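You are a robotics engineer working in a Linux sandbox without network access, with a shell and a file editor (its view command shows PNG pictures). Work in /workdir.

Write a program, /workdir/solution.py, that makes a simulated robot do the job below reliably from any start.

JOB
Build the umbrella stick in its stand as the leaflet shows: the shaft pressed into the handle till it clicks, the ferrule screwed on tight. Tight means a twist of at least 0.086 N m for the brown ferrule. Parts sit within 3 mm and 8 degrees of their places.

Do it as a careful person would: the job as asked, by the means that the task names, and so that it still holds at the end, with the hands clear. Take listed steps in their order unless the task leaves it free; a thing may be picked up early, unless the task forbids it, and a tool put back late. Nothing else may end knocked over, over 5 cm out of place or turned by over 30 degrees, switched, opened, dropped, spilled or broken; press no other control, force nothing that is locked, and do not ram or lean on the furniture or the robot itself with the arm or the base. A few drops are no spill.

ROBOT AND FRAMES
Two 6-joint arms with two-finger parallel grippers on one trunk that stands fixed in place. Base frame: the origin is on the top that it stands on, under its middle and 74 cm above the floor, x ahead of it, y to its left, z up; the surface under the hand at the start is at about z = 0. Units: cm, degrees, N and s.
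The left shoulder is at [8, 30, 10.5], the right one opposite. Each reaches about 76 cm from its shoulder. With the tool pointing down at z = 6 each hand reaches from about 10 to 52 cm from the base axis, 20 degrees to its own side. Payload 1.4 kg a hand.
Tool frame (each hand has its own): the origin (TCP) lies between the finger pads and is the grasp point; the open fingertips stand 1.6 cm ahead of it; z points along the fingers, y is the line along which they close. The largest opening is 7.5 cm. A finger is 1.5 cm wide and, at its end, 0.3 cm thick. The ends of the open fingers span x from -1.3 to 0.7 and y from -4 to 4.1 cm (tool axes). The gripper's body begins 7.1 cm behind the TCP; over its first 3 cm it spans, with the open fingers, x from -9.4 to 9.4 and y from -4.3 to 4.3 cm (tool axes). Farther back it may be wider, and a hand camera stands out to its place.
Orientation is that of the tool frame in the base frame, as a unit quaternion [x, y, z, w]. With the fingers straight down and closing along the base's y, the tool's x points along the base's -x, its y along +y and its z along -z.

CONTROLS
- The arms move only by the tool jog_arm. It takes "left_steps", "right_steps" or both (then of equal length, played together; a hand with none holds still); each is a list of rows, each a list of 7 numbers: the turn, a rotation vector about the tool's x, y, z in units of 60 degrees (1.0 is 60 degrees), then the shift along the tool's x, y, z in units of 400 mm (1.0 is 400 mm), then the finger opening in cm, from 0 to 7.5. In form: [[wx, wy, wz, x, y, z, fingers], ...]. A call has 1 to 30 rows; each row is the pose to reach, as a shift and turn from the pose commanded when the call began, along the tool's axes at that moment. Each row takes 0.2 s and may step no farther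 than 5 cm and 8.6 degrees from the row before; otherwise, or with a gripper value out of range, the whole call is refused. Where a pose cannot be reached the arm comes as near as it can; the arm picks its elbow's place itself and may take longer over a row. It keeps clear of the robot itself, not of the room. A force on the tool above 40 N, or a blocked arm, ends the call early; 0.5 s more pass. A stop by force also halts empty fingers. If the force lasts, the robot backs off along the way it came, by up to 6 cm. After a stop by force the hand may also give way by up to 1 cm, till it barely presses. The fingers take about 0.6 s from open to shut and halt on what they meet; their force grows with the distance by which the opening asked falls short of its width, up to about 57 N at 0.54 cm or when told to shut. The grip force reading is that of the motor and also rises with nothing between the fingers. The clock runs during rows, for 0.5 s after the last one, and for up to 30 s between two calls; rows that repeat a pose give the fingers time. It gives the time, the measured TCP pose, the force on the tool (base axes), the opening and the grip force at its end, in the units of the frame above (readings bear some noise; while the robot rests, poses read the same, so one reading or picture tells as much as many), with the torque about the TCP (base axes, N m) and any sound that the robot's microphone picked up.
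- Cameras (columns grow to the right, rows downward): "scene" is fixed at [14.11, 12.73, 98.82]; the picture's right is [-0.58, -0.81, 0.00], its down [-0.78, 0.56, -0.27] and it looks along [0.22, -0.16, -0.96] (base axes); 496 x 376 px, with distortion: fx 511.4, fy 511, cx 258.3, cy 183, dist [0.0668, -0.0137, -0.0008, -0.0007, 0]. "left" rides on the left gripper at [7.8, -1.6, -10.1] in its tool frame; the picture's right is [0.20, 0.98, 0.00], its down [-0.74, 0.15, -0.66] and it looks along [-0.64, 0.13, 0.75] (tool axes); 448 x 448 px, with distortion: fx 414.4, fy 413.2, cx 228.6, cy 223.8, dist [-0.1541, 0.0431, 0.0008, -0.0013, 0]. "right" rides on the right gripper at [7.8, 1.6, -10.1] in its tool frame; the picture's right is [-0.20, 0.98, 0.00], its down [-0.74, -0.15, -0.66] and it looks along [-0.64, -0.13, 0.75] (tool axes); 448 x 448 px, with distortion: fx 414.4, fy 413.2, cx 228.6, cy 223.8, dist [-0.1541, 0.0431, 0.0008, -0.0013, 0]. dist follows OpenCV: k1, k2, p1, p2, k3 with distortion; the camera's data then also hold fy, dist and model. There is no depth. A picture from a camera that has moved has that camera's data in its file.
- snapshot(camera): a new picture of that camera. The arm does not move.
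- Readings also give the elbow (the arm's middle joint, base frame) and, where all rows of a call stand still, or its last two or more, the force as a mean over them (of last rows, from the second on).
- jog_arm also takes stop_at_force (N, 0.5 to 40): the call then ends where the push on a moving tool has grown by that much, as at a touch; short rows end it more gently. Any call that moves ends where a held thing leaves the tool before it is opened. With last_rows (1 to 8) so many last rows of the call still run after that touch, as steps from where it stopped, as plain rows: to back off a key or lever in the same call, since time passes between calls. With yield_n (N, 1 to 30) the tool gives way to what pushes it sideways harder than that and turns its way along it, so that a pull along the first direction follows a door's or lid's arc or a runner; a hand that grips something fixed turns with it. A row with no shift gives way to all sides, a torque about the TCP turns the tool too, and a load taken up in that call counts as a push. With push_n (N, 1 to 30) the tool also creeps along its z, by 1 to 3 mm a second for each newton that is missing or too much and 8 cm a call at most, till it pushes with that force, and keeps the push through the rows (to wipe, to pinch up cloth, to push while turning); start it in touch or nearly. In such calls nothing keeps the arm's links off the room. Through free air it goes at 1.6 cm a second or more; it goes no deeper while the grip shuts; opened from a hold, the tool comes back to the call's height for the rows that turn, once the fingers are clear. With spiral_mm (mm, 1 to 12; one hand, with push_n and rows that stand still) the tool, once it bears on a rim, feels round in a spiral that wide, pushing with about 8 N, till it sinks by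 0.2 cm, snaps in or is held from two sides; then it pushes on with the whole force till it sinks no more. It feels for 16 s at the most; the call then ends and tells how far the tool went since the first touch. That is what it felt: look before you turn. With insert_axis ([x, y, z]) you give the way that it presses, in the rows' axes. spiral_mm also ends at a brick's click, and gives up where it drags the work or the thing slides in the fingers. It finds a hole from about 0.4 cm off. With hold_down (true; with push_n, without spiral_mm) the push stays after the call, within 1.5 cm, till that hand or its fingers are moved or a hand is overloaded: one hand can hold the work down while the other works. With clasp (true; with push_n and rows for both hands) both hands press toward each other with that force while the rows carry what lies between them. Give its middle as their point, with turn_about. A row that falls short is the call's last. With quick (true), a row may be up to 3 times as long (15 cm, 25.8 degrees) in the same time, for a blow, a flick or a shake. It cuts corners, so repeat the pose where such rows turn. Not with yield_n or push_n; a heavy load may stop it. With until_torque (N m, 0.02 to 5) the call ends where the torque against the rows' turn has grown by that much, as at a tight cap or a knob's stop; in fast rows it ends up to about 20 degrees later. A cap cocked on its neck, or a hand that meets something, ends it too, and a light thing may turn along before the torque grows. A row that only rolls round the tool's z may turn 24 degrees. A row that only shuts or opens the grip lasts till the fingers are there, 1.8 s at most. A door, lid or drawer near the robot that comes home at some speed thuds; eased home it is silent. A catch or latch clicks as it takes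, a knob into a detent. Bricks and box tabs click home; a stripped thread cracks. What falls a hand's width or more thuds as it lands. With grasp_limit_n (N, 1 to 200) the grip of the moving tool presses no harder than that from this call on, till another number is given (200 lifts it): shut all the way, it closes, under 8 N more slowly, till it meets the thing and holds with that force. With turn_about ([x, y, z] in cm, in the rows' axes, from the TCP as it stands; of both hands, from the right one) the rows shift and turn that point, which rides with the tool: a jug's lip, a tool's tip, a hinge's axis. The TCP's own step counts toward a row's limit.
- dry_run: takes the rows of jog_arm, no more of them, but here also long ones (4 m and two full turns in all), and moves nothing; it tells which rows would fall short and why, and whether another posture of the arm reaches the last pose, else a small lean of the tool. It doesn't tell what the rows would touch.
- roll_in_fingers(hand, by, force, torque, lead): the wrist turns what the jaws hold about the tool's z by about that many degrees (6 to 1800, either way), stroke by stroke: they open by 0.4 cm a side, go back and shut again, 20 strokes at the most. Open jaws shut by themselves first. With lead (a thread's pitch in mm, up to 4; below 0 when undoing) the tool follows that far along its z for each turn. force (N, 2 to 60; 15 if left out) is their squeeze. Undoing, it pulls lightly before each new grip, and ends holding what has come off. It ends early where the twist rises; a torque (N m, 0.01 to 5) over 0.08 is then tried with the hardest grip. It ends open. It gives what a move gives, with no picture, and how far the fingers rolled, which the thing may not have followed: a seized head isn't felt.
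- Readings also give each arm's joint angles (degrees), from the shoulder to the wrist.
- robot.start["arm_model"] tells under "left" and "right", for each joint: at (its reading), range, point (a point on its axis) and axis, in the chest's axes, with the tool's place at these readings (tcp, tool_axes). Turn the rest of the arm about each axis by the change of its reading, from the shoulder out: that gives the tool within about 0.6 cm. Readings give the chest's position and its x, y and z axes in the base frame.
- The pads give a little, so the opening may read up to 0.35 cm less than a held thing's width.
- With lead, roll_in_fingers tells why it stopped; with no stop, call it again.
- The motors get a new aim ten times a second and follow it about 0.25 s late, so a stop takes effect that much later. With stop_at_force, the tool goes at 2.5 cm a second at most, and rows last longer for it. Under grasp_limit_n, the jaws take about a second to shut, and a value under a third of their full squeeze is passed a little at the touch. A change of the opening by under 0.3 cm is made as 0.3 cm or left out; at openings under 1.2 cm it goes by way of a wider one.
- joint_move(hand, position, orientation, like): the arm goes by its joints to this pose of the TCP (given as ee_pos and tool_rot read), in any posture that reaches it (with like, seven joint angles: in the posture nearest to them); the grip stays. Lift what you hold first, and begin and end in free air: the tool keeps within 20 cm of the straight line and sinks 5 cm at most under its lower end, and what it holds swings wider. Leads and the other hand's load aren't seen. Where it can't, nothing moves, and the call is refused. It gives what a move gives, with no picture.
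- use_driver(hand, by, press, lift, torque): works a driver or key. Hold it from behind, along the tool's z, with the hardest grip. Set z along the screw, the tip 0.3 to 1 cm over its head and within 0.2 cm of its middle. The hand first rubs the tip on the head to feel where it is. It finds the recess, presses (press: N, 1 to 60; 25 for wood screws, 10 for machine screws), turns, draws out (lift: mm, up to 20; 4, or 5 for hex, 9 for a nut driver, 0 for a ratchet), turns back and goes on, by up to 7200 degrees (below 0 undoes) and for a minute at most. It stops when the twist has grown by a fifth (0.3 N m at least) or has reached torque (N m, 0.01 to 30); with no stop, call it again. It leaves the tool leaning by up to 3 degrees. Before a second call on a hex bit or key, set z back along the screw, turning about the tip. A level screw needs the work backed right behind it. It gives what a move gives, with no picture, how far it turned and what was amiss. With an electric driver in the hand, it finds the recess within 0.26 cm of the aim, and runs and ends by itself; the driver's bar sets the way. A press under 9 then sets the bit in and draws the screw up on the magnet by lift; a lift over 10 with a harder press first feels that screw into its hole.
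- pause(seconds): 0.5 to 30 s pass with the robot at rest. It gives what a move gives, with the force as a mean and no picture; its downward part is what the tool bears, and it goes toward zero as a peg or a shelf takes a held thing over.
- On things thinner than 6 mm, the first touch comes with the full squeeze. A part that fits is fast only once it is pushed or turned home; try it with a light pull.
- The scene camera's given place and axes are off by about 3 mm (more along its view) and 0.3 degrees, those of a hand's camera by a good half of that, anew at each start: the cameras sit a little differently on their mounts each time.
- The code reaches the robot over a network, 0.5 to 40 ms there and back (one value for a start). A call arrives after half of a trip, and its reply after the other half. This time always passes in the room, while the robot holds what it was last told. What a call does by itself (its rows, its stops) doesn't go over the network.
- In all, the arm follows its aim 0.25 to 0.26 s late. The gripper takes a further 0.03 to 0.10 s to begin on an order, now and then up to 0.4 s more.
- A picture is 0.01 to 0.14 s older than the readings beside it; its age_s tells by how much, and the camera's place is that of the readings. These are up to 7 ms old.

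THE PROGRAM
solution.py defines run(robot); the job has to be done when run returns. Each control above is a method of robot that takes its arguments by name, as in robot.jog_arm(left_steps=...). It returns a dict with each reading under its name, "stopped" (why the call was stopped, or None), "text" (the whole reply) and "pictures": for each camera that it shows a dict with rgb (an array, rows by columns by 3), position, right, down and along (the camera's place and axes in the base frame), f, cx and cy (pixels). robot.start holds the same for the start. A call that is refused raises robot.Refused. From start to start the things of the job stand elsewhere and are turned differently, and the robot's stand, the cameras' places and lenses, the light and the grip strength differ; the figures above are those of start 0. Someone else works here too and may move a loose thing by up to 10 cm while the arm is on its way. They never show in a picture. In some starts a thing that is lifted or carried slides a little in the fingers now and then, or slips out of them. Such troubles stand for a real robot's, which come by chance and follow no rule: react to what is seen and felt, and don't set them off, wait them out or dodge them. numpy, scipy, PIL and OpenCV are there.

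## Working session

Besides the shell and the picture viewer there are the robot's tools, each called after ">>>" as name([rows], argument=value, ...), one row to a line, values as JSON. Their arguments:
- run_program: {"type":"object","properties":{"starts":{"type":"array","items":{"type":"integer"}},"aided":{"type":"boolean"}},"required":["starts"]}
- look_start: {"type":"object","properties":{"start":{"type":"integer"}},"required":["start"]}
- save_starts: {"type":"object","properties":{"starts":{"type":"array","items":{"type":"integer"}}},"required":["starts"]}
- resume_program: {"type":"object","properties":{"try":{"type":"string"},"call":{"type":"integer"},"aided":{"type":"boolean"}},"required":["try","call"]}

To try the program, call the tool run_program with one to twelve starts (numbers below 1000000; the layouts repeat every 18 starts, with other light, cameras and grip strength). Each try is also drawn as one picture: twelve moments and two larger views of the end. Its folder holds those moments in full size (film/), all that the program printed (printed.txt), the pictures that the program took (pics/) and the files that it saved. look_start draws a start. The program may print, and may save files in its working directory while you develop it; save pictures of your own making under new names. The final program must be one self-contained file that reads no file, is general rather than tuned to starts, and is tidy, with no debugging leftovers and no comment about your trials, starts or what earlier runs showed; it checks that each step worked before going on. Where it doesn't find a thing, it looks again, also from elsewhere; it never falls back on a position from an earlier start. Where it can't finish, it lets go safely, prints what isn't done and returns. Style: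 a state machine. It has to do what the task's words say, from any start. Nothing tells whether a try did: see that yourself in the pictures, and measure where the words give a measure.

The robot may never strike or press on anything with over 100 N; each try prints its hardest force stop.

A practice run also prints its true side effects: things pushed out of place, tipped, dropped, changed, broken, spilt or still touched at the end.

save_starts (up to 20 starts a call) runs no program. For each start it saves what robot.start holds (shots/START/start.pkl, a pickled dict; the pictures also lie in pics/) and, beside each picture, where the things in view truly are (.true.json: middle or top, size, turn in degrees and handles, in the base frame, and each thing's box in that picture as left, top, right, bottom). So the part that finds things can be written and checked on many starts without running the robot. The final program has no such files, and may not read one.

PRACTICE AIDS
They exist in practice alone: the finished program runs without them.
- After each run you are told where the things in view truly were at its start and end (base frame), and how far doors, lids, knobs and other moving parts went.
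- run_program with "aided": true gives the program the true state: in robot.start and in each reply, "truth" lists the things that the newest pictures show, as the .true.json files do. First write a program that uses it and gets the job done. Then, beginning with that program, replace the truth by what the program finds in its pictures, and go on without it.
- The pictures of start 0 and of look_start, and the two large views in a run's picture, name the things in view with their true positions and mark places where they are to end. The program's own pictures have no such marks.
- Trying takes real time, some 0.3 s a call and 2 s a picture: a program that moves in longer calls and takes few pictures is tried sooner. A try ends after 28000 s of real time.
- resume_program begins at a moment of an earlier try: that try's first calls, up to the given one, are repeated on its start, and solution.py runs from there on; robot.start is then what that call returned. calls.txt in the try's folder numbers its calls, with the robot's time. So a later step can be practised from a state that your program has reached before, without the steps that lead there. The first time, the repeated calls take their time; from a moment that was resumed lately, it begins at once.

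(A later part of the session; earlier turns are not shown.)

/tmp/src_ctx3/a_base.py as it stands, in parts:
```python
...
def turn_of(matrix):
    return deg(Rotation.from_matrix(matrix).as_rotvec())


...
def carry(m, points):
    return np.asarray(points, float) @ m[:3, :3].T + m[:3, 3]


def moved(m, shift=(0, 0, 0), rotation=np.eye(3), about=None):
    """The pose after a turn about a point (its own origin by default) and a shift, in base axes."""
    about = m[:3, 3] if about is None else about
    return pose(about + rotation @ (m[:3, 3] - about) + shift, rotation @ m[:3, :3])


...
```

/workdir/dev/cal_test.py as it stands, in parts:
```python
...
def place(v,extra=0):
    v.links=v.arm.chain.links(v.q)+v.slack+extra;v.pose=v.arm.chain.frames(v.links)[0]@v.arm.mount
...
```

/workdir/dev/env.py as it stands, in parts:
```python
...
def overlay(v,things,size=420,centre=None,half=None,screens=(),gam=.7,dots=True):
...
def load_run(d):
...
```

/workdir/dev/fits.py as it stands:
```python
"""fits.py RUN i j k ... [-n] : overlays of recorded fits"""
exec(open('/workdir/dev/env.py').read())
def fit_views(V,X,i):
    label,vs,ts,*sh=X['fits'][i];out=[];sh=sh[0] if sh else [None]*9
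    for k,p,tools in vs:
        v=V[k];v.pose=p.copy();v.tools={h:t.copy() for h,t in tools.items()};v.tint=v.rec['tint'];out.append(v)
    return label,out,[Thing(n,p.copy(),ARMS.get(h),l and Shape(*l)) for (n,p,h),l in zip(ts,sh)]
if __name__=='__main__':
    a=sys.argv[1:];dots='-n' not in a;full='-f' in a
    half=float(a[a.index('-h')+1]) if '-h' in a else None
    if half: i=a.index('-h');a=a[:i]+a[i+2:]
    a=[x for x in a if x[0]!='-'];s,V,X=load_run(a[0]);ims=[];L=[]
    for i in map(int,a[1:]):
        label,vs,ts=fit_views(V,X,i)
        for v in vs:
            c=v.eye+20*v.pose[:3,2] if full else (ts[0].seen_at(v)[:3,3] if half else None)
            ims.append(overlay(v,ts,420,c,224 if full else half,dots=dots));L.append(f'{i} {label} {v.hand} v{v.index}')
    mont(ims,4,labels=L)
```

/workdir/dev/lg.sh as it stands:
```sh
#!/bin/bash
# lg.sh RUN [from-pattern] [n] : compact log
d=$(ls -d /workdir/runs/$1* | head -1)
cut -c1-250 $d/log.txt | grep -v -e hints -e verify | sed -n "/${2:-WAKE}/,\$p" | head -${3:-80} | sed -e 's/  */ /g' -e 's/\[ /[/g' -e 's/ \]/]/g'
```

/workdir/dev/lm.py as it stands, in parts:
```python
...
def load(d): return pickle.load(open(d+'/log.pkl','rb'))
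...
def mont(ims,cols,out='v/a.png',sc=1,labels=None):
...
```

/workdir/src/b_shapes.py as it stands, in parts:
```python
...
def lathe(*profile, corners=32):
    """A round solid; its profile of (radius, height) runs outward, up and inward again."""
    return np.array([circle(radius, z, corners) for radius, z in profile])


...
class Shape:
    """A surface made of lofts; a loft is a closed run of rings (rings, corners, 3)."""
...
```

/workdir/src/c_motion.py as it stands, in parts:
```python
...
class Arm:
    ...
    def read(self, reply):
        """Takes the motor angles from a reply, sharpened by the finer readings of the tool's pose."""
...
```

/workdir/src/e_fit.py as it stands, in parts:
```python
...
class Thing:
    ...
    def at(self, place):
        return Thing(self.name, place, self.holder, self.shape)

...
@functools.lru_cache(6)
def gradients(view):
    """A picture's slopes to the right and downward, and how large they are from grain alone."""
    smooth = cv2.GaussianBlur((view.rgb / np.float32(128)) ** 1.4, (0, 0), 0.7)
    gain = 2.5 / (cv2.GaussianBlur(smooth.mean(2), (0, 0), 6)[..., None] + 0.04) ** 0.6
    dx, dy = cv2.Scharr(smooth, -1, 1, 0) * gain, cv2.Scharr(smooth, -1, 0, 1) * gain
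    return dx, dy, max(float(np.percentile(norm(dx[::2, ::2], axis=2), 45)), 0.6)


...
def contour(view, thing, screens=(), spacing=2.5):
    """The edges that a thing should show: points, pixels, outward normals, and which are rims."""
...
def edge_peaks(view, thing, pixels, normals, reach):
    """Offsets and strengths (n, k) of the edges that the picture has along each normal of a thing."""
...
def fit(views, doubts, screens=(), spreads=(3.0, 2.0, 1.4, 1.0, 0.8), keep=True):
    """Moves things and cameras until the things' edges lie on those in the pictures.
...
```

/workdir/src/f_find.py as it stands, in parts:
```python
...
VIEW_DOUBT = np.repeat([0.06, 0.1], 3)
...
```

View /workdir/v/a.png

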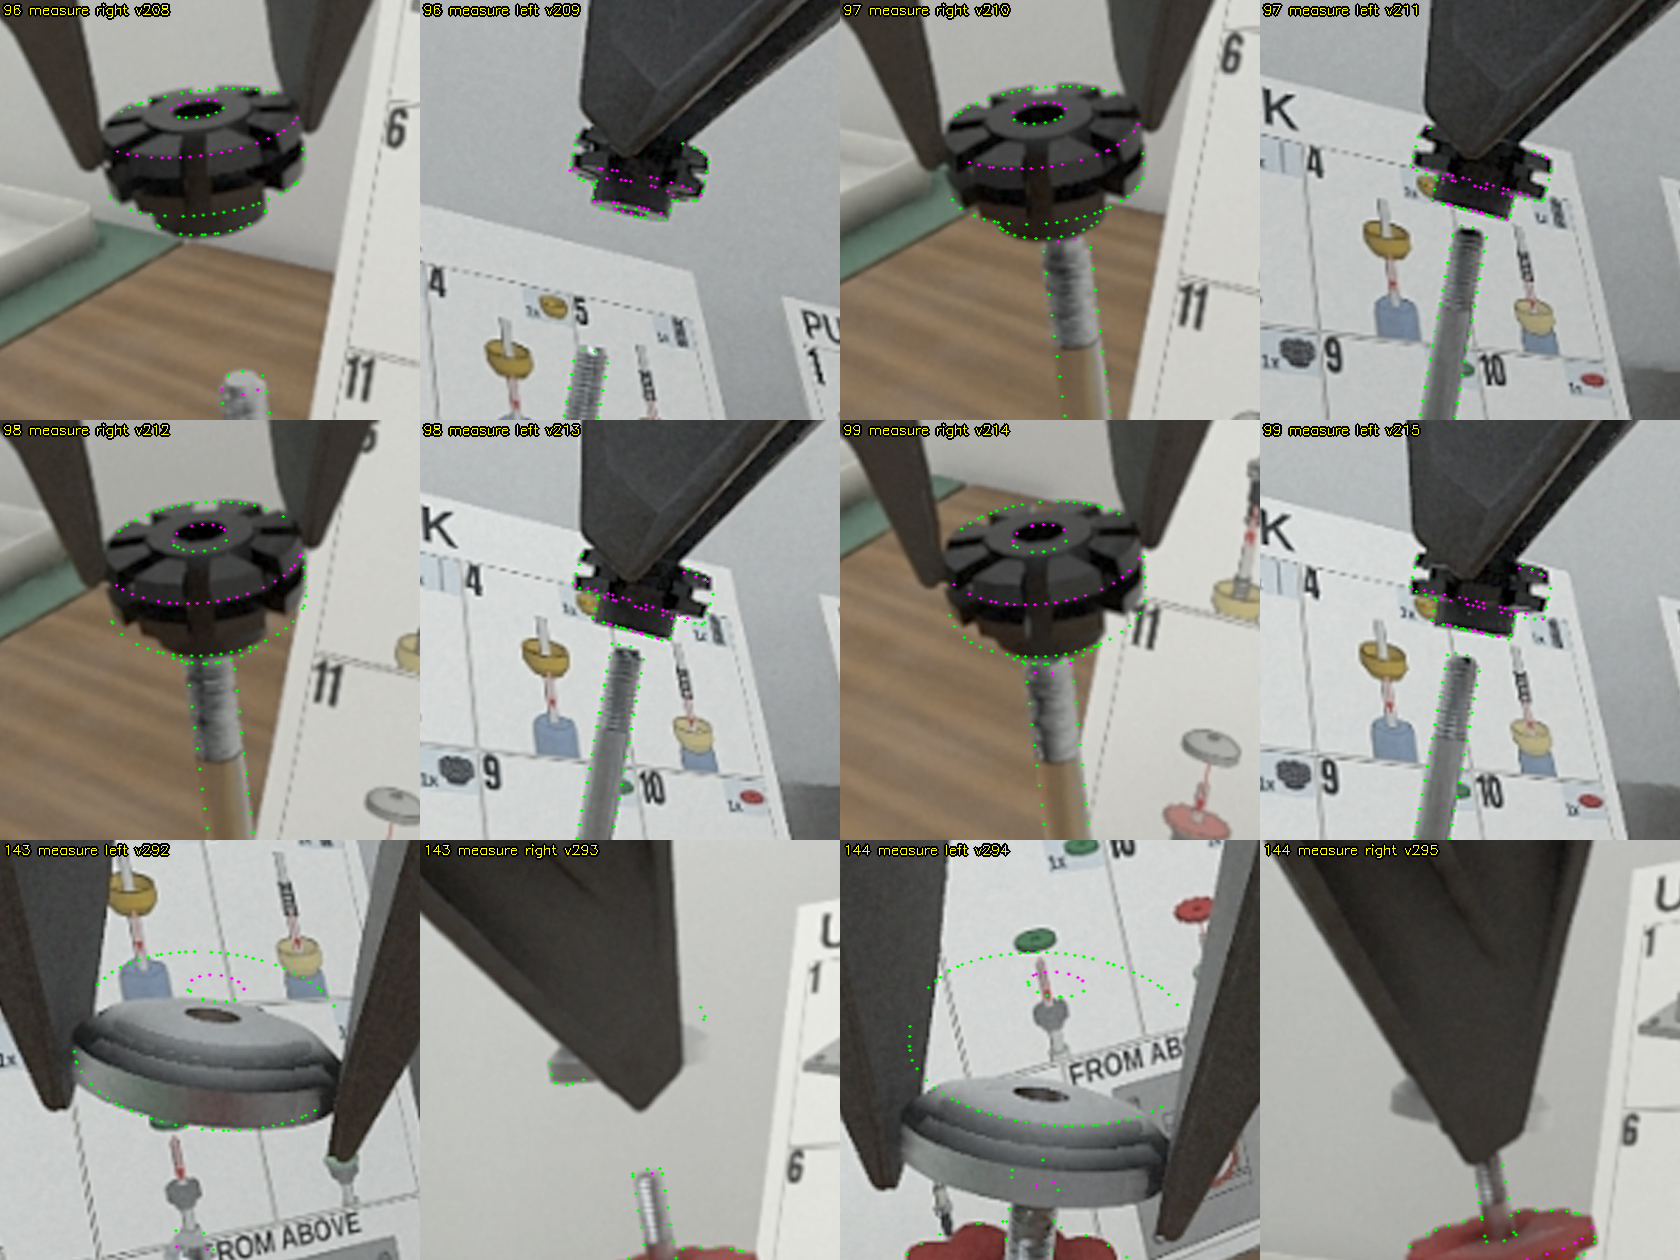

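```bash
cd /workdir
python3 - <<'E'
import pickle,glob,collections
for d in sorted(glob.glob('/workdir/runs/0[01]*')):
    try: s,V,X=pickle.load(open(d+'/views.pkl','rb'))
    except Exception as e: continue
    F=X.get('fits',[])
    if F: print(d.split('/')[-1],len(V),dict(collections.Counter((f[0][:4],f[2][0][0]) for f in F if f[0] in('measure',)).most_common()).values(), len(F[0]), {f[0] for f in F})
E
nproc; free -m; du -sh runs
```

```text
012_start2 40 dict_values([3]) 3 {'measure', 'glance', 'lifted'}
012_start6 70 dict_values([10, 5]) 3 {'measure', 'glance', 'lifted'}
014_start2 228 dict_values([9, 9, 7, 7, 7, 6, 5, 5, 5, 5, 3]) 3 {'measure', 'glance', 'lifted'}
014_start3 216 dict_values([7, 7, 6, 6, 6, 6, 5, 5, 4, 4, 3]) 3 {'measure', 'glance', 'lifted'}
014_start6 212 dict_values([8, 7, 6, 6, 6, 5, 5, 5, 4, 4, 3]) 3 {'measure', 'glance', 'lifted'}
014_start9 211 dict_values([9, 7, 6, 6, 6, 4, 4, 4, 4, 4, 3]) 3 {'measure', 'glance', 'lifted'}
016_start13 141 dict_values([10, 10, 7, 4]) 4 {'measure', 'glance', 'check', 'lifted'}
016_start14 306 dict_values([26, 17, 10, 10, 8, 7, 7, 6, 5, 4]) 4 {'measure', 'glance', 'check', 'lifted'}
016_start5 316 dict_values([28, 12, 9, 8, 8, 7, 7, 5, 5, 4, 4]) 4 {'measure', 'glance', 'check', 'lifted'}
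016_start7 61 dict_values([]) 4 {'glance', 'lifted'}
2
               total        used        free      shared  buff/cache   available
Mem:            3984         399        2843          13         968        3584
Swap:              0           0           0
1.7G	runs
```

```bash
cd /workdir; cat > dev/episodes.py <<'E'
exec(open('/workdir/dev/fits.py').read().split("if __name__")[0])
RUNS=['014_start2','014_start3','014_start6','014_start9','016_start13','016_start14','016_start5']
def episodes(run,names=None):
    s,V,X=load_run(run);cur=None;out=[]
    for i,f in enumerate(X['fits']):
        if f[0]=='lifted': cur=dict(run=run,name=f[2][0][0],lift=i,prior=f[2][0][1].copy(),hand=f[2][0][2],meas=[]);out.append(cur)
        elif f[0]=='measure' and cur and f[2][0][0]==cur['name']: cur['meas'].append(i)
    return V,X,[e for e in out if e['meas'] and (not names or e['name'] in names)]
def raw_views(V,X,i):
    """views as the robot had them before the fit"""
    label,vs,ts=fit_views(V,X,i)
    for v in vs: v.pose=v.rec['pose'].copy();v.tools={h:a['tool'].copy() for h,a in v.rec['arms'].items()}
    return vs,ts
E
cat > /tmp/t1.py <<'E'
exec(open('/workdir/dev/episodes.py').read())
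for run in RUNS:
    V,X,E=episodes(run)
    for e in E:
        rows=[]
        for i in [e['lift']]+e['meas'][:5]:
            vs,ts=raw_views(V,X,i);h=ts[0].at(e['prior'].copy())
            t=time.time();sup=fit(vs[:1],{h:[.25,.05,.25,.5,1.3,1]},ts[1:],spreads=(6,4,3,2,1.4,1,.8))
            d=carry(h.place,h.shape.middle)-carry(e['prior'],h.shape.middle)
            rows.append('%5.2f %5.2f %4.1f s%.2f'%(d[0],d[2],turn_of(h.place[:3,:3]@e['prior'][:3,:3].T)[1],sup[h,vs[0]][0]))
        print(run[-7:],e['name'][:5].ljust(5),' |'.join(rows))
E
time python3 /tmp/t1.py | sort -k2,2 -s
```

```text
_start2 cap   -0.16  0.23  0.5 s0.81 |-0.17  0.25  0.7 s0.77 |-0.15  0.22  0.9 s0.77 |-0.17  0.24  0.7 s0.74 |-0.15  0.22  0.8 s0.75 |-0.16  0.23  0.6 s0.74
_start3 cap   -0.17  0.30  0.0 s0.71 |-0.15  0.29  0.4 s0.59 |-0.14  0.28  0.4 s0.53 |-0.15  0.28  0.4 s0.57 |-0.20  0.34 -0.0 s0.58 |-0.15  0.27  0.4 s0.57
_start6 cap   -0.04 -0.08  1.8 s0.66 | 0.12 -0.21  3.7 s0.40 |-0.05 -0.05  2.3 s0.58 |-0.36  0.74  7.9 s0.51 |-0.40  0.83  8.6 s0.54
_start9 cap   -0.78  0.90  9.0 s0.70 |-0.19  0.34  0.3 s0.50 |-0.20  0.35  0.2 s0.56 |-0.11  0.20  1.1 s0.50 |-0.10  0.22  0.6 s0.70
start14 cap   -0.15  0.05 -1.0 s0.81 |-0.19  0.10 -1.2 s0.80 |-0.16  0.08 -0.8 s0.70 |-0.05 -0.18 -4.8 s0.71 |-0.05 -0.19 -5.6 s0.71 |-0.08 -0.13 -5.9 s0.68
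_start5 cap   -0.16  0.16 -0.2 s0.82 |-0.20  0.21 -0.4 s0.81 |-0.17  0.18 -0.1 s0.85 |-0.18  0.20 -0.2 s0.81 |-0.12  0.11  0.0 s0.84
_start2 cup   -0.07  0.17  0.1 s0.77 |-0.09  0.19  0.1 s0.85 |-0.10  0.20  0.0 s0.85 |-0.09  0.19  0.1 s0.87 |-0.07  0.16  0.1 s0.83 |-0.08  0.16  0.0 s0.78
_start3 cup   -0.18  0.33 -0.3 s0.64 |-0.19  0.32 -0.5 s0.67 |-0.18  0.31 -0.4 s0.66 |-0.18  0.31 -0.3 s0.68 |-0.18  0.31 -0.2 s0.63 |-0.20  0.34 -0.9 s0.63
_start6 cup    0.05 -0.12  0.4 s0.82 | 0.03 -0.08  0.6 s0.85 | 0.02 -0.07  0.5 s0.86 | 0.01 -0.06  0.4 s0.86 | 0.03 -0.09  0.6 s0.87 | 0.01 -0.06  0.3 s0.81
_start9 cup   -0.04  0.09  0.2 s0.71 |-0.06  0.10  0.4 s0.71 |-0.07  0.12  0.4 s0.71 |-0.02  0.05  0.5 s0.68 |-0.03  0.07  0.5 s0.65 |-0.04  0.09  0.5 s0.70
start13 cup   -0.02  0.01  0.6 s0.82 |-0.06  0.07  0.2 s0.87 |-0.08  0.09  0.2 s0.83 |-0.05  0.06  0.2 s0.87 |-0.06  0.07  0.5 s0.85 |-0.07  0.08  0.2 s0.77
start14 cup   -0.05  0.07  4.0 s0.42 | 0.19 -0.21  4.8 s0.41 |-0.81  1.12  4.0 s0.57 |-0.69  0.97  3.9 s0.51 |-0.39  0.57  4.2 s0.48 |-0.57  0.80  4.0 s0.53
start14 cup   -0.03 -0.06 -0.3 s0.81 | 0.93 -1.01 14.6 s0.44 | 0.80 -1.06 11.4 s0.38 | 1.15 -1.59 10.0 s0.34 | 1.14 -2.03  1.5 s0.27 | 0.90 -0.90 14.7 s0.29
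_start5 cup   -0.02  0.08  0.1 s0.89 | 0.01  0.06  1.0 s0.85 |-0.01  0.08  1.0 s0.83 |-0.01  0.09  0.9 s0.85 | 0.01  0.05  1.0 s0.84 |-0.01  0.09  0.6 s0.76
_start2 ferru -0.01 -0.16 -1.1 s0.76 |-0.03 -0.13 -0.6 s0.80 |-0.02 -0.13 -0.8 s0.88 |-0.04 -0.11 -0.7 s0.87 |-0.04 -0.12 -0.6 s0.79 |-0.05 -0.10 -0.4 s0.77
_start3 ferru -0.10  0.13  1.2 s0.73 |-0.15  0.19  2.0 s0.81 |-0.14  0.19  2.0 s0.76 |-0.12  0.16  2.1 s0.78 |-0.14  0.18  1.8 s0.74
_start6 ferru  0.03 -0.16 -1.4 s0.88 | 0.02 -0.14 -0.9 s0.79 | 0.03 -0.15 -1.2 s0.76 | 0.02 -0.15 -0.9 s0.76 | 0.01 -0.13 -0.9 s0.76 | 0.01 -0.14 -1.1 s0.79
_start9 ferru -0.20  0.31  2.4 s0.79 |-0.17  0.27  2.4 s0.71 |-0.18  0.29  2.2 s0.80 |-0.18  0.28  2.3 s0.80 |-0.18  0.28  2.3 s0.75
_start5 ferru -0.05 -0.07  0.4 s0.69 |-0.06 -0.06  0.4 s0.91 |-0.06 -0.05  0.5 s0.88 |-0.05 -0.07  0.2 s0.88 |-0.02 -0.09  0.9 s0.70 |-0.06 -0.06  0.5 s0.92
_start2 handl  0.01 -0.06  0.2 s0.83 | 0.08  0.03  4.2 s0.77 | 0.01 -0.08  9.6 s0.79 | 0.07 -0.14  9.8 s0.75
_start3 handl -0.12  0.06  0.4 s0.72 |-0.09  0.02  0.1 s0.65 |-0.05 -0.26  8.7 s0.61 | 0.49 -0.85  8.7 s0.53
_start6 handl  0.00 -0.14  0.1 s0.83 | 0.02 -0.17  0.0 s0.77 | 0.03 -0.17  0.1 s0.75 | 0.50 -0.69  0.7 s0.74
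_start9 handl -0.01 -0.02 -0.1 s0.79 |-0.02  0.00  0.0 s0.73 |-0.02 -0.00  0.0 s0.73 | 0.09 -0.12  0.2 s0.68
start13 handl -0.15  0.10 -0.5 s0.85 |-0.15  0.09 -0.6 s0.81 |-0.12  0.07 -0.4 s0.74 |-0.12  0.07 -0.4 s0.70 |-0.13  0.08 -0.6 s0.75 |-0.10  0.04 -0.5 s0.74
start14 handl -0.08 -0.07 -0.4 s0.78 |-0.09 -0.07 -0.3 s0.85 |-0.07 -0.08 -0.3 s0.76 |-0.07 -0.08 -0.3 s0.76 |-0.00 -0.16 -0.2 s0.80
_start5 handl -0.20  0.10 -0.9 s0.81 |-0.20  0.10 -0.8 s0.83 |-0.19  0.09 -0.7 s0.79 |-0.18  0.08 -0.7 s0.73 |-0.10 -0.01 -0.5 s0.79
_start2 notch -0.05  0.19 11.2 s0.44 |-0.12  0.27 12.3 s0.47 |-0.25  0.44 12.9 s0.51 |-0.06  0.20 12.9 s0.58 |-0.07  0.20 12.3 s0.47 | 0.10 -0.27  3.5 s0.60
_start3 notch  0.03 -0.24  4.4 s0.25 | 0.18 -0.51  5.3 s0.33 | 0.42 -0.84  5.9 s0.38 | 0.13 -0.44  4.9 s0.40 | 0.20 -0.37  3.9 s0.59
_start6 notch -0.08  0.12  6.5 s0.36 | 0.38 -0.54 -6.0 s0.54 |-0.12  0.15  8.8 s0.42 |-0.09  0.09  4.8 s0.41 |-0.09  0.15  8.0 s0.42 |-0.15  0.16 -2.0 s0.49
_start9 notch  0.27 -0.58  3.9 s0.35 |-0.09 -0.12  6.0 s0.41 | 0.04 -0.30  6.2 s0.38 |-0.07 -0.15  6.0 s0.44 | 0.21 -0.39  0.5 s0.38
start14 notch  0.05  0.06  9.5 s0.46 |-0.04 -0.08  4.3 s0.45 | 0.21 -0.38  1.9 s0.50 | 0.11 -0.24  1.0 s0.39 | 0.14 -0.28  1.5 s0.47 | 0.08 -0.12  2.7 s0.44
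start14 notch  0.34 -0.55 -5.6 s0.60 |-0.09  0.05 -6.4 s0.55 |-0.10  0.07 -6.4 s0.53 |-0.11  0.08 -6.3 s0.51 | 0.03 -0.11 -6.0 s0.50
_start5 notch -0.09  0.28 10.0 s0.49 |-0.12  0.32  9.6 s0.49 |-0.39  0.70 14.1 s0.48 |-0.42  0.72 13.6 s0.48 |-0.37  0.68 14.0 s0.51 |-0.09  0.27  9.7 s0.43
_start2 roset  0.08 -0.23  0.7 s0.76 |-0.02 -0.08  0.6 s0.78 | 0.40 -0.42 -3.4 s0.54 |-0.00 -0.10  0.7 s0.78 | 0.01 -0.13  0.7 s0.75 |-0.08 -0.00  1.5 s0.73
_start3 roset  0.06 -0.11  0.1 s0.73 |-0.14  0.19 -0.1 s0.78 | 0.13 -0.23 -3.6 s0.68 | 0.19 -0.31 -3.6 s0.76 | 0.07 -0.12 -4.1 s0.70 | 0.11 -0.19 -3.9 s0.69
_start6 roset -0.02 -0.11  0.4 s0.57 |-0.03 -0.09  0.4 s0.70 |-0.07 -0.04 -1.3 s0.69 |-0.04 -0.09 -1.1 s0.73 | 0.11 -0.09 -5.8 s0.45 | 0.02 -0.17 -1.0 s0.69
_start9 roset -0.10  0.00 -0.2 s0.72 |-0.05 -0.04  0.6 s0.80 | 0.24 -0.22 -3.6 s0.48 |-0.01 -0.09  0.8 s0.67 | 0.04 -0.15  0.6 s0.76
start14 roset  0.09 -0.19  0.2 s0.81 | 0.11 -0.21  0.7 s0.80 | 0.10 -0.20  0.7 s0.79 | 0.12 -0.22  0.6 s0.79 | 0.11 -0.21  0.7 s0.80 | 0.07 -0.15  0.4 s0.73
_start5 roset -0.15  0.11 -0.1 s0.72 |-0.19  0.17 -0.1 s0.84 |-0.22  0.21 -0.2 s0.82 |-0.14  0.10  0.0 s0.80 |-0.17  0.15 -0.1 s0.79 |-0.14  0.11  0.1 s0.77
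_start2 runne -0.22  0.15  8.1 s0.71 |-0.21  0.14  7.9 s0.76 |-0.21  0.15  7.9 s0.78 |-0.21  0.14  7.3 s0.77 |-0.20  0.12  8.0 s0.75 |-0.21  0.15  7.6 s0.76
_start3 runne  0.06 -0.43  4.5 s0.67 |-0.03 -0.23  5.8 s0.73 |-0.03 -0.23  5.8 s0.77 |-0.02 -0.24  5.9 s0.75 |-0.02 -0.24  6.0 s0.78 |-0.01 -0.27  5.7 s0.79
_start6 runne -0.13  0.02  5.7 s0.77 |-0.13  0.01  5.9 s0.80 |-0.12  0.01  5.9 s0.73 |-0.13  0.01  5.6 s0.76 |-0.12 -0.02  5.9 s0.75 |-0.11 -0.02  6.2 s0.73
_start9 runne -0.12 -0.02  6.5 s0.78 |-0.15  0.03  6.7 s0.74 |-0.16  0.05  6.5 s0.73 |-0.14  0.03  6.7 s0.72 |-0.17  0.06  6.5 s0.70 |-0.16  0.04  7.0 s0.74
start14 runne -0.08 -0.08  7.1 s0.77 |-0.11 -0.02  7.1 s0.81 |-0.12 -0.01  7.2 s0.81 |-0.13  0.00  7.0 s0.75 |-0.12 -0.01  7.2 s0.79 |-0.13  0.01  7.1 s0.77
_start5 runne -0.13  0.09  5.3 s0.69 |-0.20  0.25  6.3 s0.80 |-0.20  0.25  6.5 s0.80 |-0.20  0.26  6.3 s0.79 |-0.19  0.25  6.3 s0.79 |-0.19  0.25  6.3 s0.77
_start2 shaft  0.15 -0.34  0.4 s0.74 | 0.06 -0.15 -0.4 s0.75 | 0.09 -0.13 -0.3 s0.78 |-0.35 -0.39 -0.1 s0.76 | 0.10 -0.16  0.1 s0.76 | 0.11 -0.17  0.1 s0.81
_start3 shaft  0.10  1.00 -0.7 s0.60 |-0.11  0.07 -1.0 s0.80 |-0.10  0.04 -1.4 s0.77 |-0.53 -0.08 -1.2 s0.76 |-0.09 -0.04 -1.0 s0.76 | 0.02  0.01 -1.1 s0.70
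_start6 shaft -0.11  0.46 -0.3 s0.58 |-0.03 -0.06 -0.5 s0.78 |-0.03 -0.04 -0.5 s0.77 | 0.02 -0.03 -0.4 s0.78 | 0.05 -0.07  0.0 s0.74
_start9 shaft -0.07 -0.11  0.4 s0.75 |-0.04 -0.03 -0.3 s0.81 |-0.04 -0.02 -0.3 s0.82 |-0.05 -0.06 -0.1 s0.81 |-0.05 -0.06 -0.1 s0.81 | 0.00 -0.01 -0.1 s0.75
start13 shaft  0.17  1.29 -2.4 s0.54 |-0.18  0.16  0.1 s0.73 |-0.09 -0.00  0.2 s0.67 |-0.15 -0.07  0.2 s0.68 |-0.04  0.06  0.1 s0.66
start14 shaft -0.00 -0.32  0.7 s0.87 |-0.15  0.58 -0.5 s0.77 |-0.23  0.47 -0.2 s0.70 |-0.16  0.69 -0.9 s0.77 |-0.17  0.67 -0.5 s0.77 |-0.16  0.69 -0.8 s0.76
_start5 shaft -0.07 -0.05  0.2 s0.70 |-0.01  0.14 -0.8 s0.81 |-0.28 -0.01 -0.9 s0.84 |-0.24  0.05 -0.8 s0.80 |-0.28  0.03 -1.1 s0.82 |-0.09  0.14 -0.7 s0.78
_start2 sleev -0.45  0.54 -2.2 s0.47 |-0.73  0.77  2.6 s0.58 |-0.41  0.36  3.0 s0.49 |-0.34  0.28  3.4 s0.61 |-0.75  0.78  3.0 s0.61 |-0.28  0.21  3.2 s0.69
_start3 sleev -0.06  0.19  1.8 s0.71 |-0.04  0.14  2.6 s0.72 |-0.10  0.24  1.7 s0.68 |-0.06  0.18  2.1 s0.69 |-0.05  0.17  0.9 s0.62 |-0.03  0.12  0.5 s0.49
_start6 sleev -0.03  0.01  0.3 s0.81 | 0.05 -0.10  2.0 s0.80 | 0.02 -0.06  1.7 s0.72 | 0.01 -0.05  1.7 s0.80 | 0.00 -0.04  1.2 s0.77 | 0.01 -0.05  0.3 s0.68
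_start9 sleev  0.06 -0.16  5.4 s0.79 |-0.10  0.18  1.8 s0.66 |-0.14  0.24  1.4 s0.73 |-0.14  0.24  1.2 s0.74 |-0.13  0.21  0.4 s0.55 |-0.14  0.23  0.3 s0.59
start14 sleev  0.05 -0.14  1.3 s0.86 | 0.01 -0.07  1.2 s0.79 | 0.01 -0.07  1.1 s0.81 |-0.02 -0.04  1.1 s0.78 | 0.03 -0.10  1.2 s0.83 | 0.04 -0.11  0.0 s0.70
_start5 sleev -0.17  0.22  1.3 s0.70 |-0.16  0.20  0.4 s0.82 | 0.18 -0.55  4.1 s0.46 |-0.17  0.21  0.1 s0.83 |-0.15  0.18  0.7 s0.78 |-0.17  0.21  1.0 s0.81
_start2 sprin -0.02 -0.18 -0.2 s0.13 |-0.04  0.20  2.8 s0.15 | 0.23 -0.13  3.6 s0.20 | 0.16  0.03  0.2 s0.14 | 0.10  0.09  0.3 s0.12 | 0.08  0.10  0.8 s0.14
_start3 sprin  0.11 -0.65 -0.6 s0.32 |-0.04 -0.39  0.5 s0.12 |-0.12  0.04  0.8 s0.40 |-0.20 -0.23  0.1 s0.19 |-0.18 -0.26  0.1 s0.23 |-0.18 -0.25  0.1 s0.30
_start6 sprin -0.01 -0.33  0.4 s0.30 |-0.10  0.11  0.3 s0.28 |-0.01 -0.32  0.4 s0.25 |-0.08 -0.44 -0.1 s0.19 | 0.08 -0.14  0.2 s0.18 |-0.32  0.33  0.6 s0.32
_start9 sprin -0.08  0.12 -0.0 s0.22 | 0.04 -0.01 -0.0 s0.23 | 0.01  0.03 -0.0 s0.34 |-0.03  0.07  0.0 s0.28 |-0.03  0.09  0.0 s0.34 |-0.06  0.12 -0.1 s0.32
start13 sprin -0.00 -0.00 -0.3 s0.33 |-0.14 -0.31  0.9 s0.32 |-0.21  0.26 -0.1 s0.40 |-0.01 -0.00 -0.4 s0.34 | 0.00 -0.01 -0.3 s0.38 |-0.10  0.09 -0.1 s0.37
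start14 sprin  0.29  0.25  0.0 s0.38 | 0.24 -0.17  0.0 s0.40 | 0.22 -0.29 -0.0 s0.41 | 0.16 -0.21  0.2 s0.41 | 0.28 -0.29 -0.1 s0.42 | 0.21 -0.12 -0.2 s0.36
_start5 sprin  0.18 -0.70  2.2 s0.42 |-0.05 -0.47  0.2 s0.27 | 0.06 -0.57  0.7 s0.14 |-0.04 -0.40  0.8 s0.21 |-0.10 -0.47 -1.0 s0.17 | 0.24 -0.10 -0.1 s0.25
_start2 washe  0.28 -0.30 -5.6 s0.39 |-0.08 -0.01  0.3 s0.88 |-0.09  0.00  0.1 s0.85 |-0.08 -0.01  0.2 s0.86 | 0.36 -0.41 -5.6 s0.37 | 0.31 -0.34 -5.5 s0.49
_start3 washe  0.06  0.14 -0.3 s0.70 |-0.02  0.26 -0.5 s0.82 | 0.46 -0.34 -2.1 s0.51 |-0.05  0.30 -0.5 s0.75 | 0.03  0.18 -0.5 s0.77 | 0.02  0.18 -0.5 s0.69
_start6 washe  0.03 -0.16 -0.1 s0.84 | 0.36 -0.39 -5.6 s0.55 | 0.00 -0.11  0.1 s0.90 | 0.02 -0.14 -0.1 s0.88 | 0.02 -0.14 -0.2 s0.87 | 0.08 -0.22 -0.0 s0.84
_start9 washe -0.08  0.10 -0.2 s0.70 |-0.10  0.12 -0.4 s0.80 |-0.09  0.11 -0.5 s0.73 | 0.84 -1.15  0.6 s0.45 |-0.10  0.12 -0.4 s0.77
start14 washe  0.27 -0.34 -5.7 s0.36 |-0.06 -0.10  0.4 s0.92 |-0.09 -0.07  0.3 s0.90 |-0.07 -0.09  0.4 s0.87 |-0.07 -0.09  0.3 s0.88 |-0.07 -0.09  0.3 s0.86
_start5 washe  0.56 -0.61 -4.5 s0.54 |-0.06  0.03  0.1 s0.86 |-0.06  0.03  0.2 s0.90 |-0.06  0.03  0.2 s0.87 |-0.06  0.03  0.1 s0.89 |-0.05  0.02  0.2 s0.85
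real	0m25.057s
user	0m24.524s
sys	0m0.839s
```

```bash
cd /workdir; cat > /tmp/t2.py <<'E'
exec(open('/workdir/dev/episodes.py').read())
ims=[];L=[]
for run,n in (('016_start5','notch'),('014_start6','notch'),('016_start5','runner'),('014_start6','runner')):
    V,X,E=episodes(run,[n]);e=E[0];_,vs,ts=fit_views(V,X,e['meas'][0])
    for v in vs:
        for dots in (0,1): ims.append(overlay(v,ts[:1],420,dots=dots,gam=.45));L.append(run+v.hand)
mont(ims,4,labels=L)
E
python3 /tmp/t2.py; dev/lg.sh 016_start14 "361 606s. == PICK cup" 22 | cut -c1-230; cat dev/profile.py
```

```text
[361 606s] == PICK cup
[361 606s] grasp left True lean 38 world 38 az -84 open 5.5 [13.68 -15.2 0.25]
[366 621s] glance 45 0.91 [-0.04 0.1 -0.17] [-0. -0. 0.23] <13.8 -15.1 0.9 t0 y-89>
[368 623s] glance 46 0.86 [0.01 -0. 0.01] [-0. -0. 1.05] <13.8 -15.1 0.9 t0 y-89>
[371 628s] gripped 3.76 10.5
[373 631s] lifted 47 3.76 0.79 <13.8 -15.0 5.5 t1 y-89>
[373 631s] == THREAD cup
[377 640s] measure 48 0.42/0.42/0.63 held [0.38 -0.04 0.39] 0.5 target [0. 0.05 -0.02] [0.1 0.2] [0.9 0.8 0.9 0.8] rel [-0.16 0.02 23.13] tilt 0.6 <34.8 4.5 24.0 t1 y-52>
[380 642s] measure 49 0.43/0.43/0.68 held [-0.02 0.02 0.03] -0.0 target [0.02 -0.04 0.05] [0.1 0.4] [0.9 0.9 0.9 0.8] rel [-0.03 -0.08 21.76] tilt 0.6 <34.9 4.4 22.7 t1 y-52>
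[380 642s] settle 0 2.0
[384 645s] measure 50 0.43/0.43/1.00 held [0.02 -0.01 -0.03] 0.1 target [-0.06 -0.08 -0.01] [0. 0.3] [0.8 0.9 0.9 0.8] rel [-0.03 0.14 21.7] tilt 0.8 <34.9 4.6 22.6 t1 y-52>
[385 647s] sank 1.22 dq [-0.05 2. 0.09 -0.02 0.02 -0.] [-0.2 0.5 0.2]
[387 647s] measure 51 0.46/0.46/0.65 held [-0. -0. -0.] -0.1 target [0.07 -0.01 0.07] [0.2 0.1] [0.9 0.8 0.9 0.8] rel [0.16 -0.07 20.36] tilt 2.5 <35.2 4.4 21.3 t3 y-52>
[387 647s] enter 0 depth 0.97 beside 0.18
[388 652s] lowered 18.39 for 18.63 [0.06 -0.02]
[389 654s] lowered 17.72 for 17.90 [0.03 0.02]
[391 654s] measure 52 0.40/0.40/0.55 held [-0.01 0. 0.02] 0.1 target [0.04 0.09 0.04] [-0. 0.2] [0.8 0.7 0.9 0.8] rel [0. -0.08 17.68] tilt 0.6 <35.0 4.4 18.6 t1 y-51>
[391 654s] settle 0 2.8
[398 659s] measure 53 0.38/0.38/1.00 held [0.01 -0. -0.02] -0.1 target [-0. -0.01 -0.03] [-0.1 0.2] [0.8 0.7 0.9 0.8] rel [-0.05 0.04 17.66] tilt 0.7 <34.9 4.5 18.6 t1 y-51>
[399 661s] sank 1.21 dq [0.03 2.28 0.09 -0.01 -0. 0.01] [-1.8 1.3 -0.4]
[401 661s] measure 54 0.42/0.42/0.61 held [-0. -0. 0.] 0.1 target [0.1 -0.06 0.02] [0.1 -0.] [0.9 0.8 0.9 0.8] rel [0.03 -0.04 16.21] tilt 2.8 <35.1 4.3 17.1 t3 y-51>
[401 661s] enter 0 depth 1.09 beside 0.05
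exec(open('/workdir/dev/fits.py').read().split("if __name__")[0])
runs=sys.argv[1].split(',');names=sys.argv[2:];R=[load_run(d) for d in runs];ims=[]
for n in names:
    sh=SHAPES[n];H=sh.height;half=sh.radius+.45;ppc=int(min(420/(H+.8),420/(2*half)));U,Z=np.meshgrid(np.arange(-half,half,1/ppc),np.arange(H+.4,-.4,-1/ppc))
    acc={0:[],1:[]};W={0:[],1:[]}
    for s,V,X in R:
        I=[i for i,f in enumerate(X['fits']) if f[2][0][0]==n and f[0]=='measure'][:2]
        for i in I:
            l,vs,ts=fit_views(V,X,i);t=ts[0]
            for k,v in enumerate(vs):
                P=t.seen_at(v);e=carry(inverse(P),v.eye);r=unit(np.cross(UP,e))
                px=v.project(carry(P,U[...,None]*r+Z[...,None]*UP)).astype(np.float32);im=cv2.remap(v.rgb[...,::-1].copy(),px[...,0],px[...,1],cv2.INTER_CUBIC)
                acc[k].append(im)
                g=norm(np.gradient(cv2.GaussianBlur(im.astype(np.float32),(0,0),2),axis=1),axis=2);w=[]
                for z in np.arange(.05,H,.15):
                    row=g[int((H+.4-z)*ppc)];prof=sh.lofts[0];rr=norm(prof[:,0,:2],axis=1);zz=prof[:,0,2];top=zz.argmax();rm=np.interp(z,zz[1:top+1]+1e-6*np.arange(top),rr[1:top+1])
                    a=[U[0][np.argmax(row*(abs(U[0]-sg*rm)<.22))] for sg in(-1,1)];w.append(((a[1]-a[0])/2,rm))
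                W[k].append(w)
    print(n,'z    ',np.arange(.05,H,.15));print(n,'model',np.array(W[0])[0,:,1])
    for k in(0,1):
        print(n,'own  ' if k==0 else 'side ',np.median(np.array(W[k])[:,:,0],0))
        im=(255*(np.mean(acc[k],0)/255)**.7).astype(np.uint8)
        for sg in(-1,1):
            cv2.polylines(im,[np.c_[(half+sg*rr)*ppc,(H+.4-zz)*ppc].astype(np.int32)],False,(0,255,0),1)
        o=np.zeros((420,420,3),np.uint8);o[:im.shape[0],:im.shape[1]]=im[:420,:420];ims.append(o)
mont(ims,4)
```

View /workdir/v/a.png

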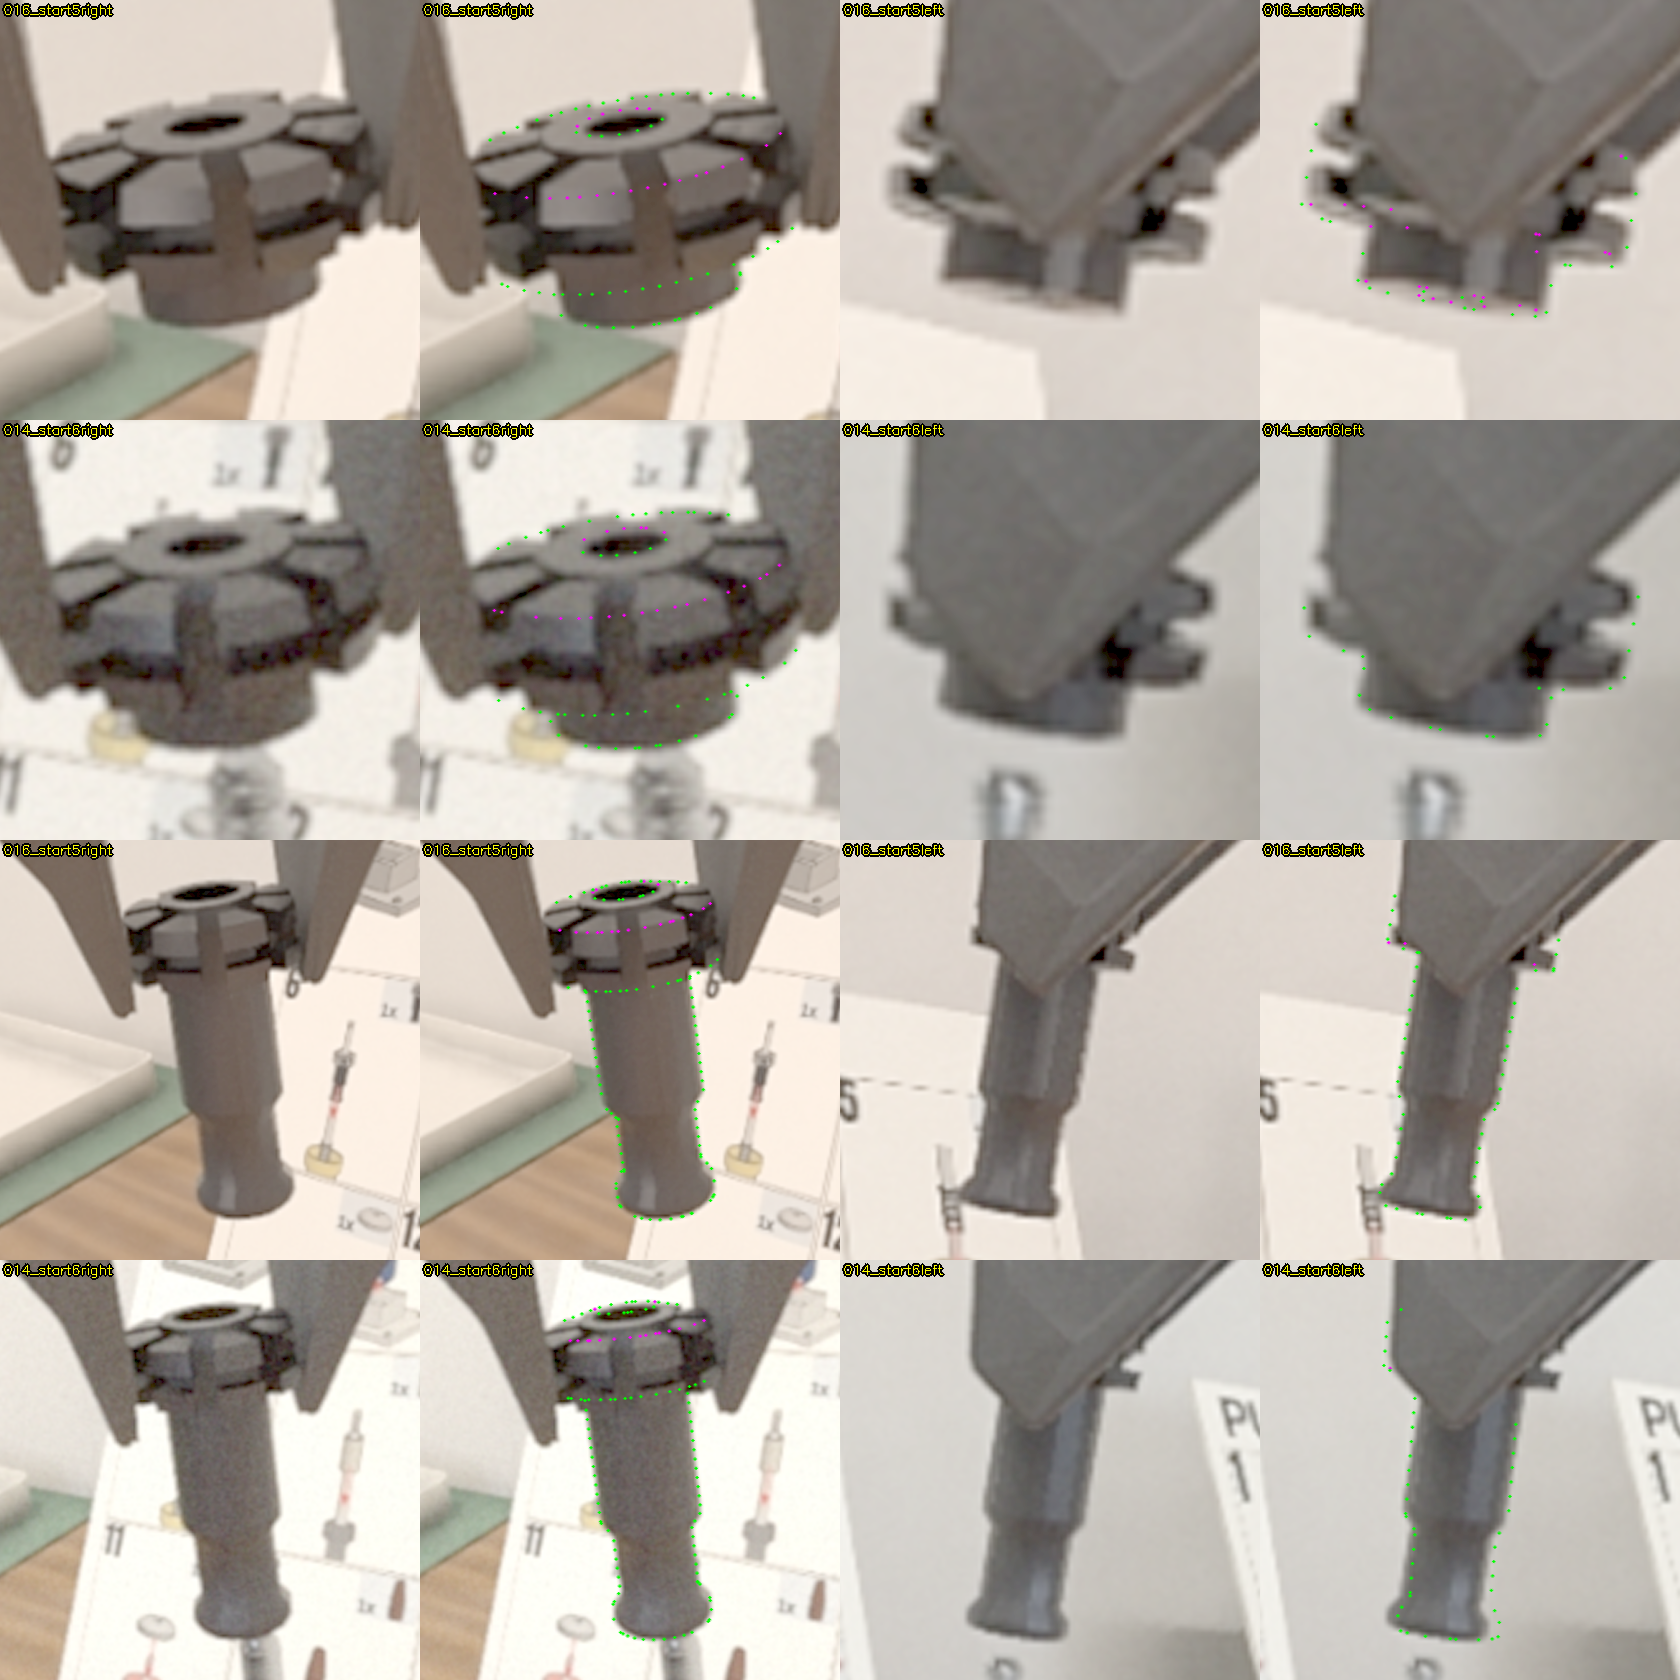

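```bash
cd /workdir; cat > /tmp/t3.py <<'E'
exec(open('/workdir/dev/episodes.py').read())
name=sys.argv[1]
def prof(p):
    if name=='notch':
        zh,r1,z1,z2,z3,z4,r5,rh=p
        return Shape(lathe((0.32,0),(rh,0),(rh,zh),(r1,z1),(r1,z2),(0.85,z2),(0.85,z3),(r1,z3),(r1,z4),(r5,1.3),(0.32,1.3)))
    zh,r1,z1,z2,z3,z4,r5,rh,a,b,c,d,rw,rf=p
    return Shape(lathe((0.44,0),(rf,0),(rf,a),(rw,b),(rw,c),(rh,d),(rh,zh),(r1,z1),(r1,z2),(0.85,z2),(0.85,z3),(r1,z3),(r1,z4),(r5,4.4),(0.44,4.4)))
p=np.array([.38,1.17,.52,.7,.88,1.13,.6,.685] if name=='notch' else [3.45,1.13,3.58,3.76,3.94,4.2,.6,.685,.22,.44,1.33,1.52,.54,.68])
D=[]
for run in RUNS:
    V,X,E=episodes(run,[name])
    for e in E[:1]:
        if run=='016_start14' and name=='notch': continue
        for i in e['meas'][:2]:
            _,vs,ts=fit_views(V,X,i);h=ts[0];h.place=moved(h.place,rotation=e['prior'][:3,:3]@h.place[:3,:3].T,about=carry(h.place,h.shape.middle));D.append((vs,h))
G['gradients']=functools.lru_cache(64)(gradients.__wrapped__)
def score(p,refit=False):
    sh=prof(p);tot=[]
    for vs,h in D:
        h.shape=sh
        if refit: fit(vs,{h:[.2,.05,.2,.3,.3,1],vs[1]:2*VIEW_DOUBT},spreads=(1.6,1.2,.8))
        for v in vs:
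            pts,px,n,rim=contour(v,h,(),1.5);o,s=edge_peaks(v,h,px,n,2.5);tot.append(np.max(s*np.exp(-o**2/2/.7**2),1).mean()*(1 if v is vs[0] else .5))
    return np.mean(tot)
for it in range(6):
    best=score(p,True);st=[.06,.04,.03,.02,.015,.01][it]
    for k in range(len(p)):
        for sg in(1,-1):
            q=p.copy();q[k]+=sg*st;s=score(q)
            if s>best: best,p=s,q;break
    print(it,round(best,4),p.round(3).tolist(),flush=True)
score(p,True)
mont([overlay(v,[h],330,gam=.45) for vs,h in D[::2][:6] for v in vs],4);os.system(f'cp /workdir/v/a.png /workdir/v/{name}.png')
E
(python3 /tmp/t3.py notch > /tmp/n.txt &) ; time python3 /tmp/t3.py runner; cat /tmp/n.txt; python3 -c "
import cv2,numpy as np
a,b=[cv2.imread('/workdir/v/%s.png'%n) for n in('notch','runner')];cv2.imwrite('/workdir/v/a.png',np.vstack([a[:660],b[:660]]))"
```

```text
0 0.5079 [3.51, 1.07, 3.64, 3.82, 3.88, 4.2, 0.54, 0.685, 0.16, 0.44, 1.33, 1.52, 0.54, 0.68]
1 0.5355 [3.55, 1.07, 3.64, 3.86, 3.88, 4.2, 0.5, 0.685, 0.12, 0.48, 1.33, 1.52, 0.54, 0.68]
2 0.5369 [3.58, 1.07, 3.64, 3.86, 3.88, 4.2, 0.5, 0.685, 0.12, 0.45, 1.33, 1.55, 0.54, 0.68]
3 0.5427 [3.6, 1.07, 3.64, 3.88, 3.88, 4.2, 0.48, 0.685, 0.12, 0.45, 1.31, 1.57, 0.54, 0.68]
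4 0.5459 [3.6, 1.085, 3.655, 3.895, 3.88, 4.2, 0.48, 0.685, 0.12, 0.45, 1.295, 1.57, 0.54, 0.68]
5 0.549 [3.61, 1.095, 3.655, 3.895, 3.88, 4.21, 0.47, 0.685, 0.13, 0.45, 1.295, 1.57, 0.54, 0.68]
0 0.2864 [0.44, 1.17, 0.46, 0.7, 0.88, 1.13, 0.66, 0.685]
1 0.299 [0.48, 1.17, 0.46, 0.7, 0.92, 1.17, 0.7, 0.685]
2 0.3546 [0.48, 1.17, 0.49, 0.7, 0.92, 1.17, 0.73, 0.685]
3 0.3664 [0.5, 1.17, 0.49, 0.7, 0.92, 1.19, 0.73, 0.685]
4 0.3767 [0.515, 1.17, 0.49, 0.7, 0.935, 1.19, 0.745, 0.685]
5 0.3818 [0.515, 1.17, 0.49, 0.71, 0.935, 1.2, 0.735, 0.685]
real	0m18.475s
user	0m17.581s
sys	0m0.714s
```

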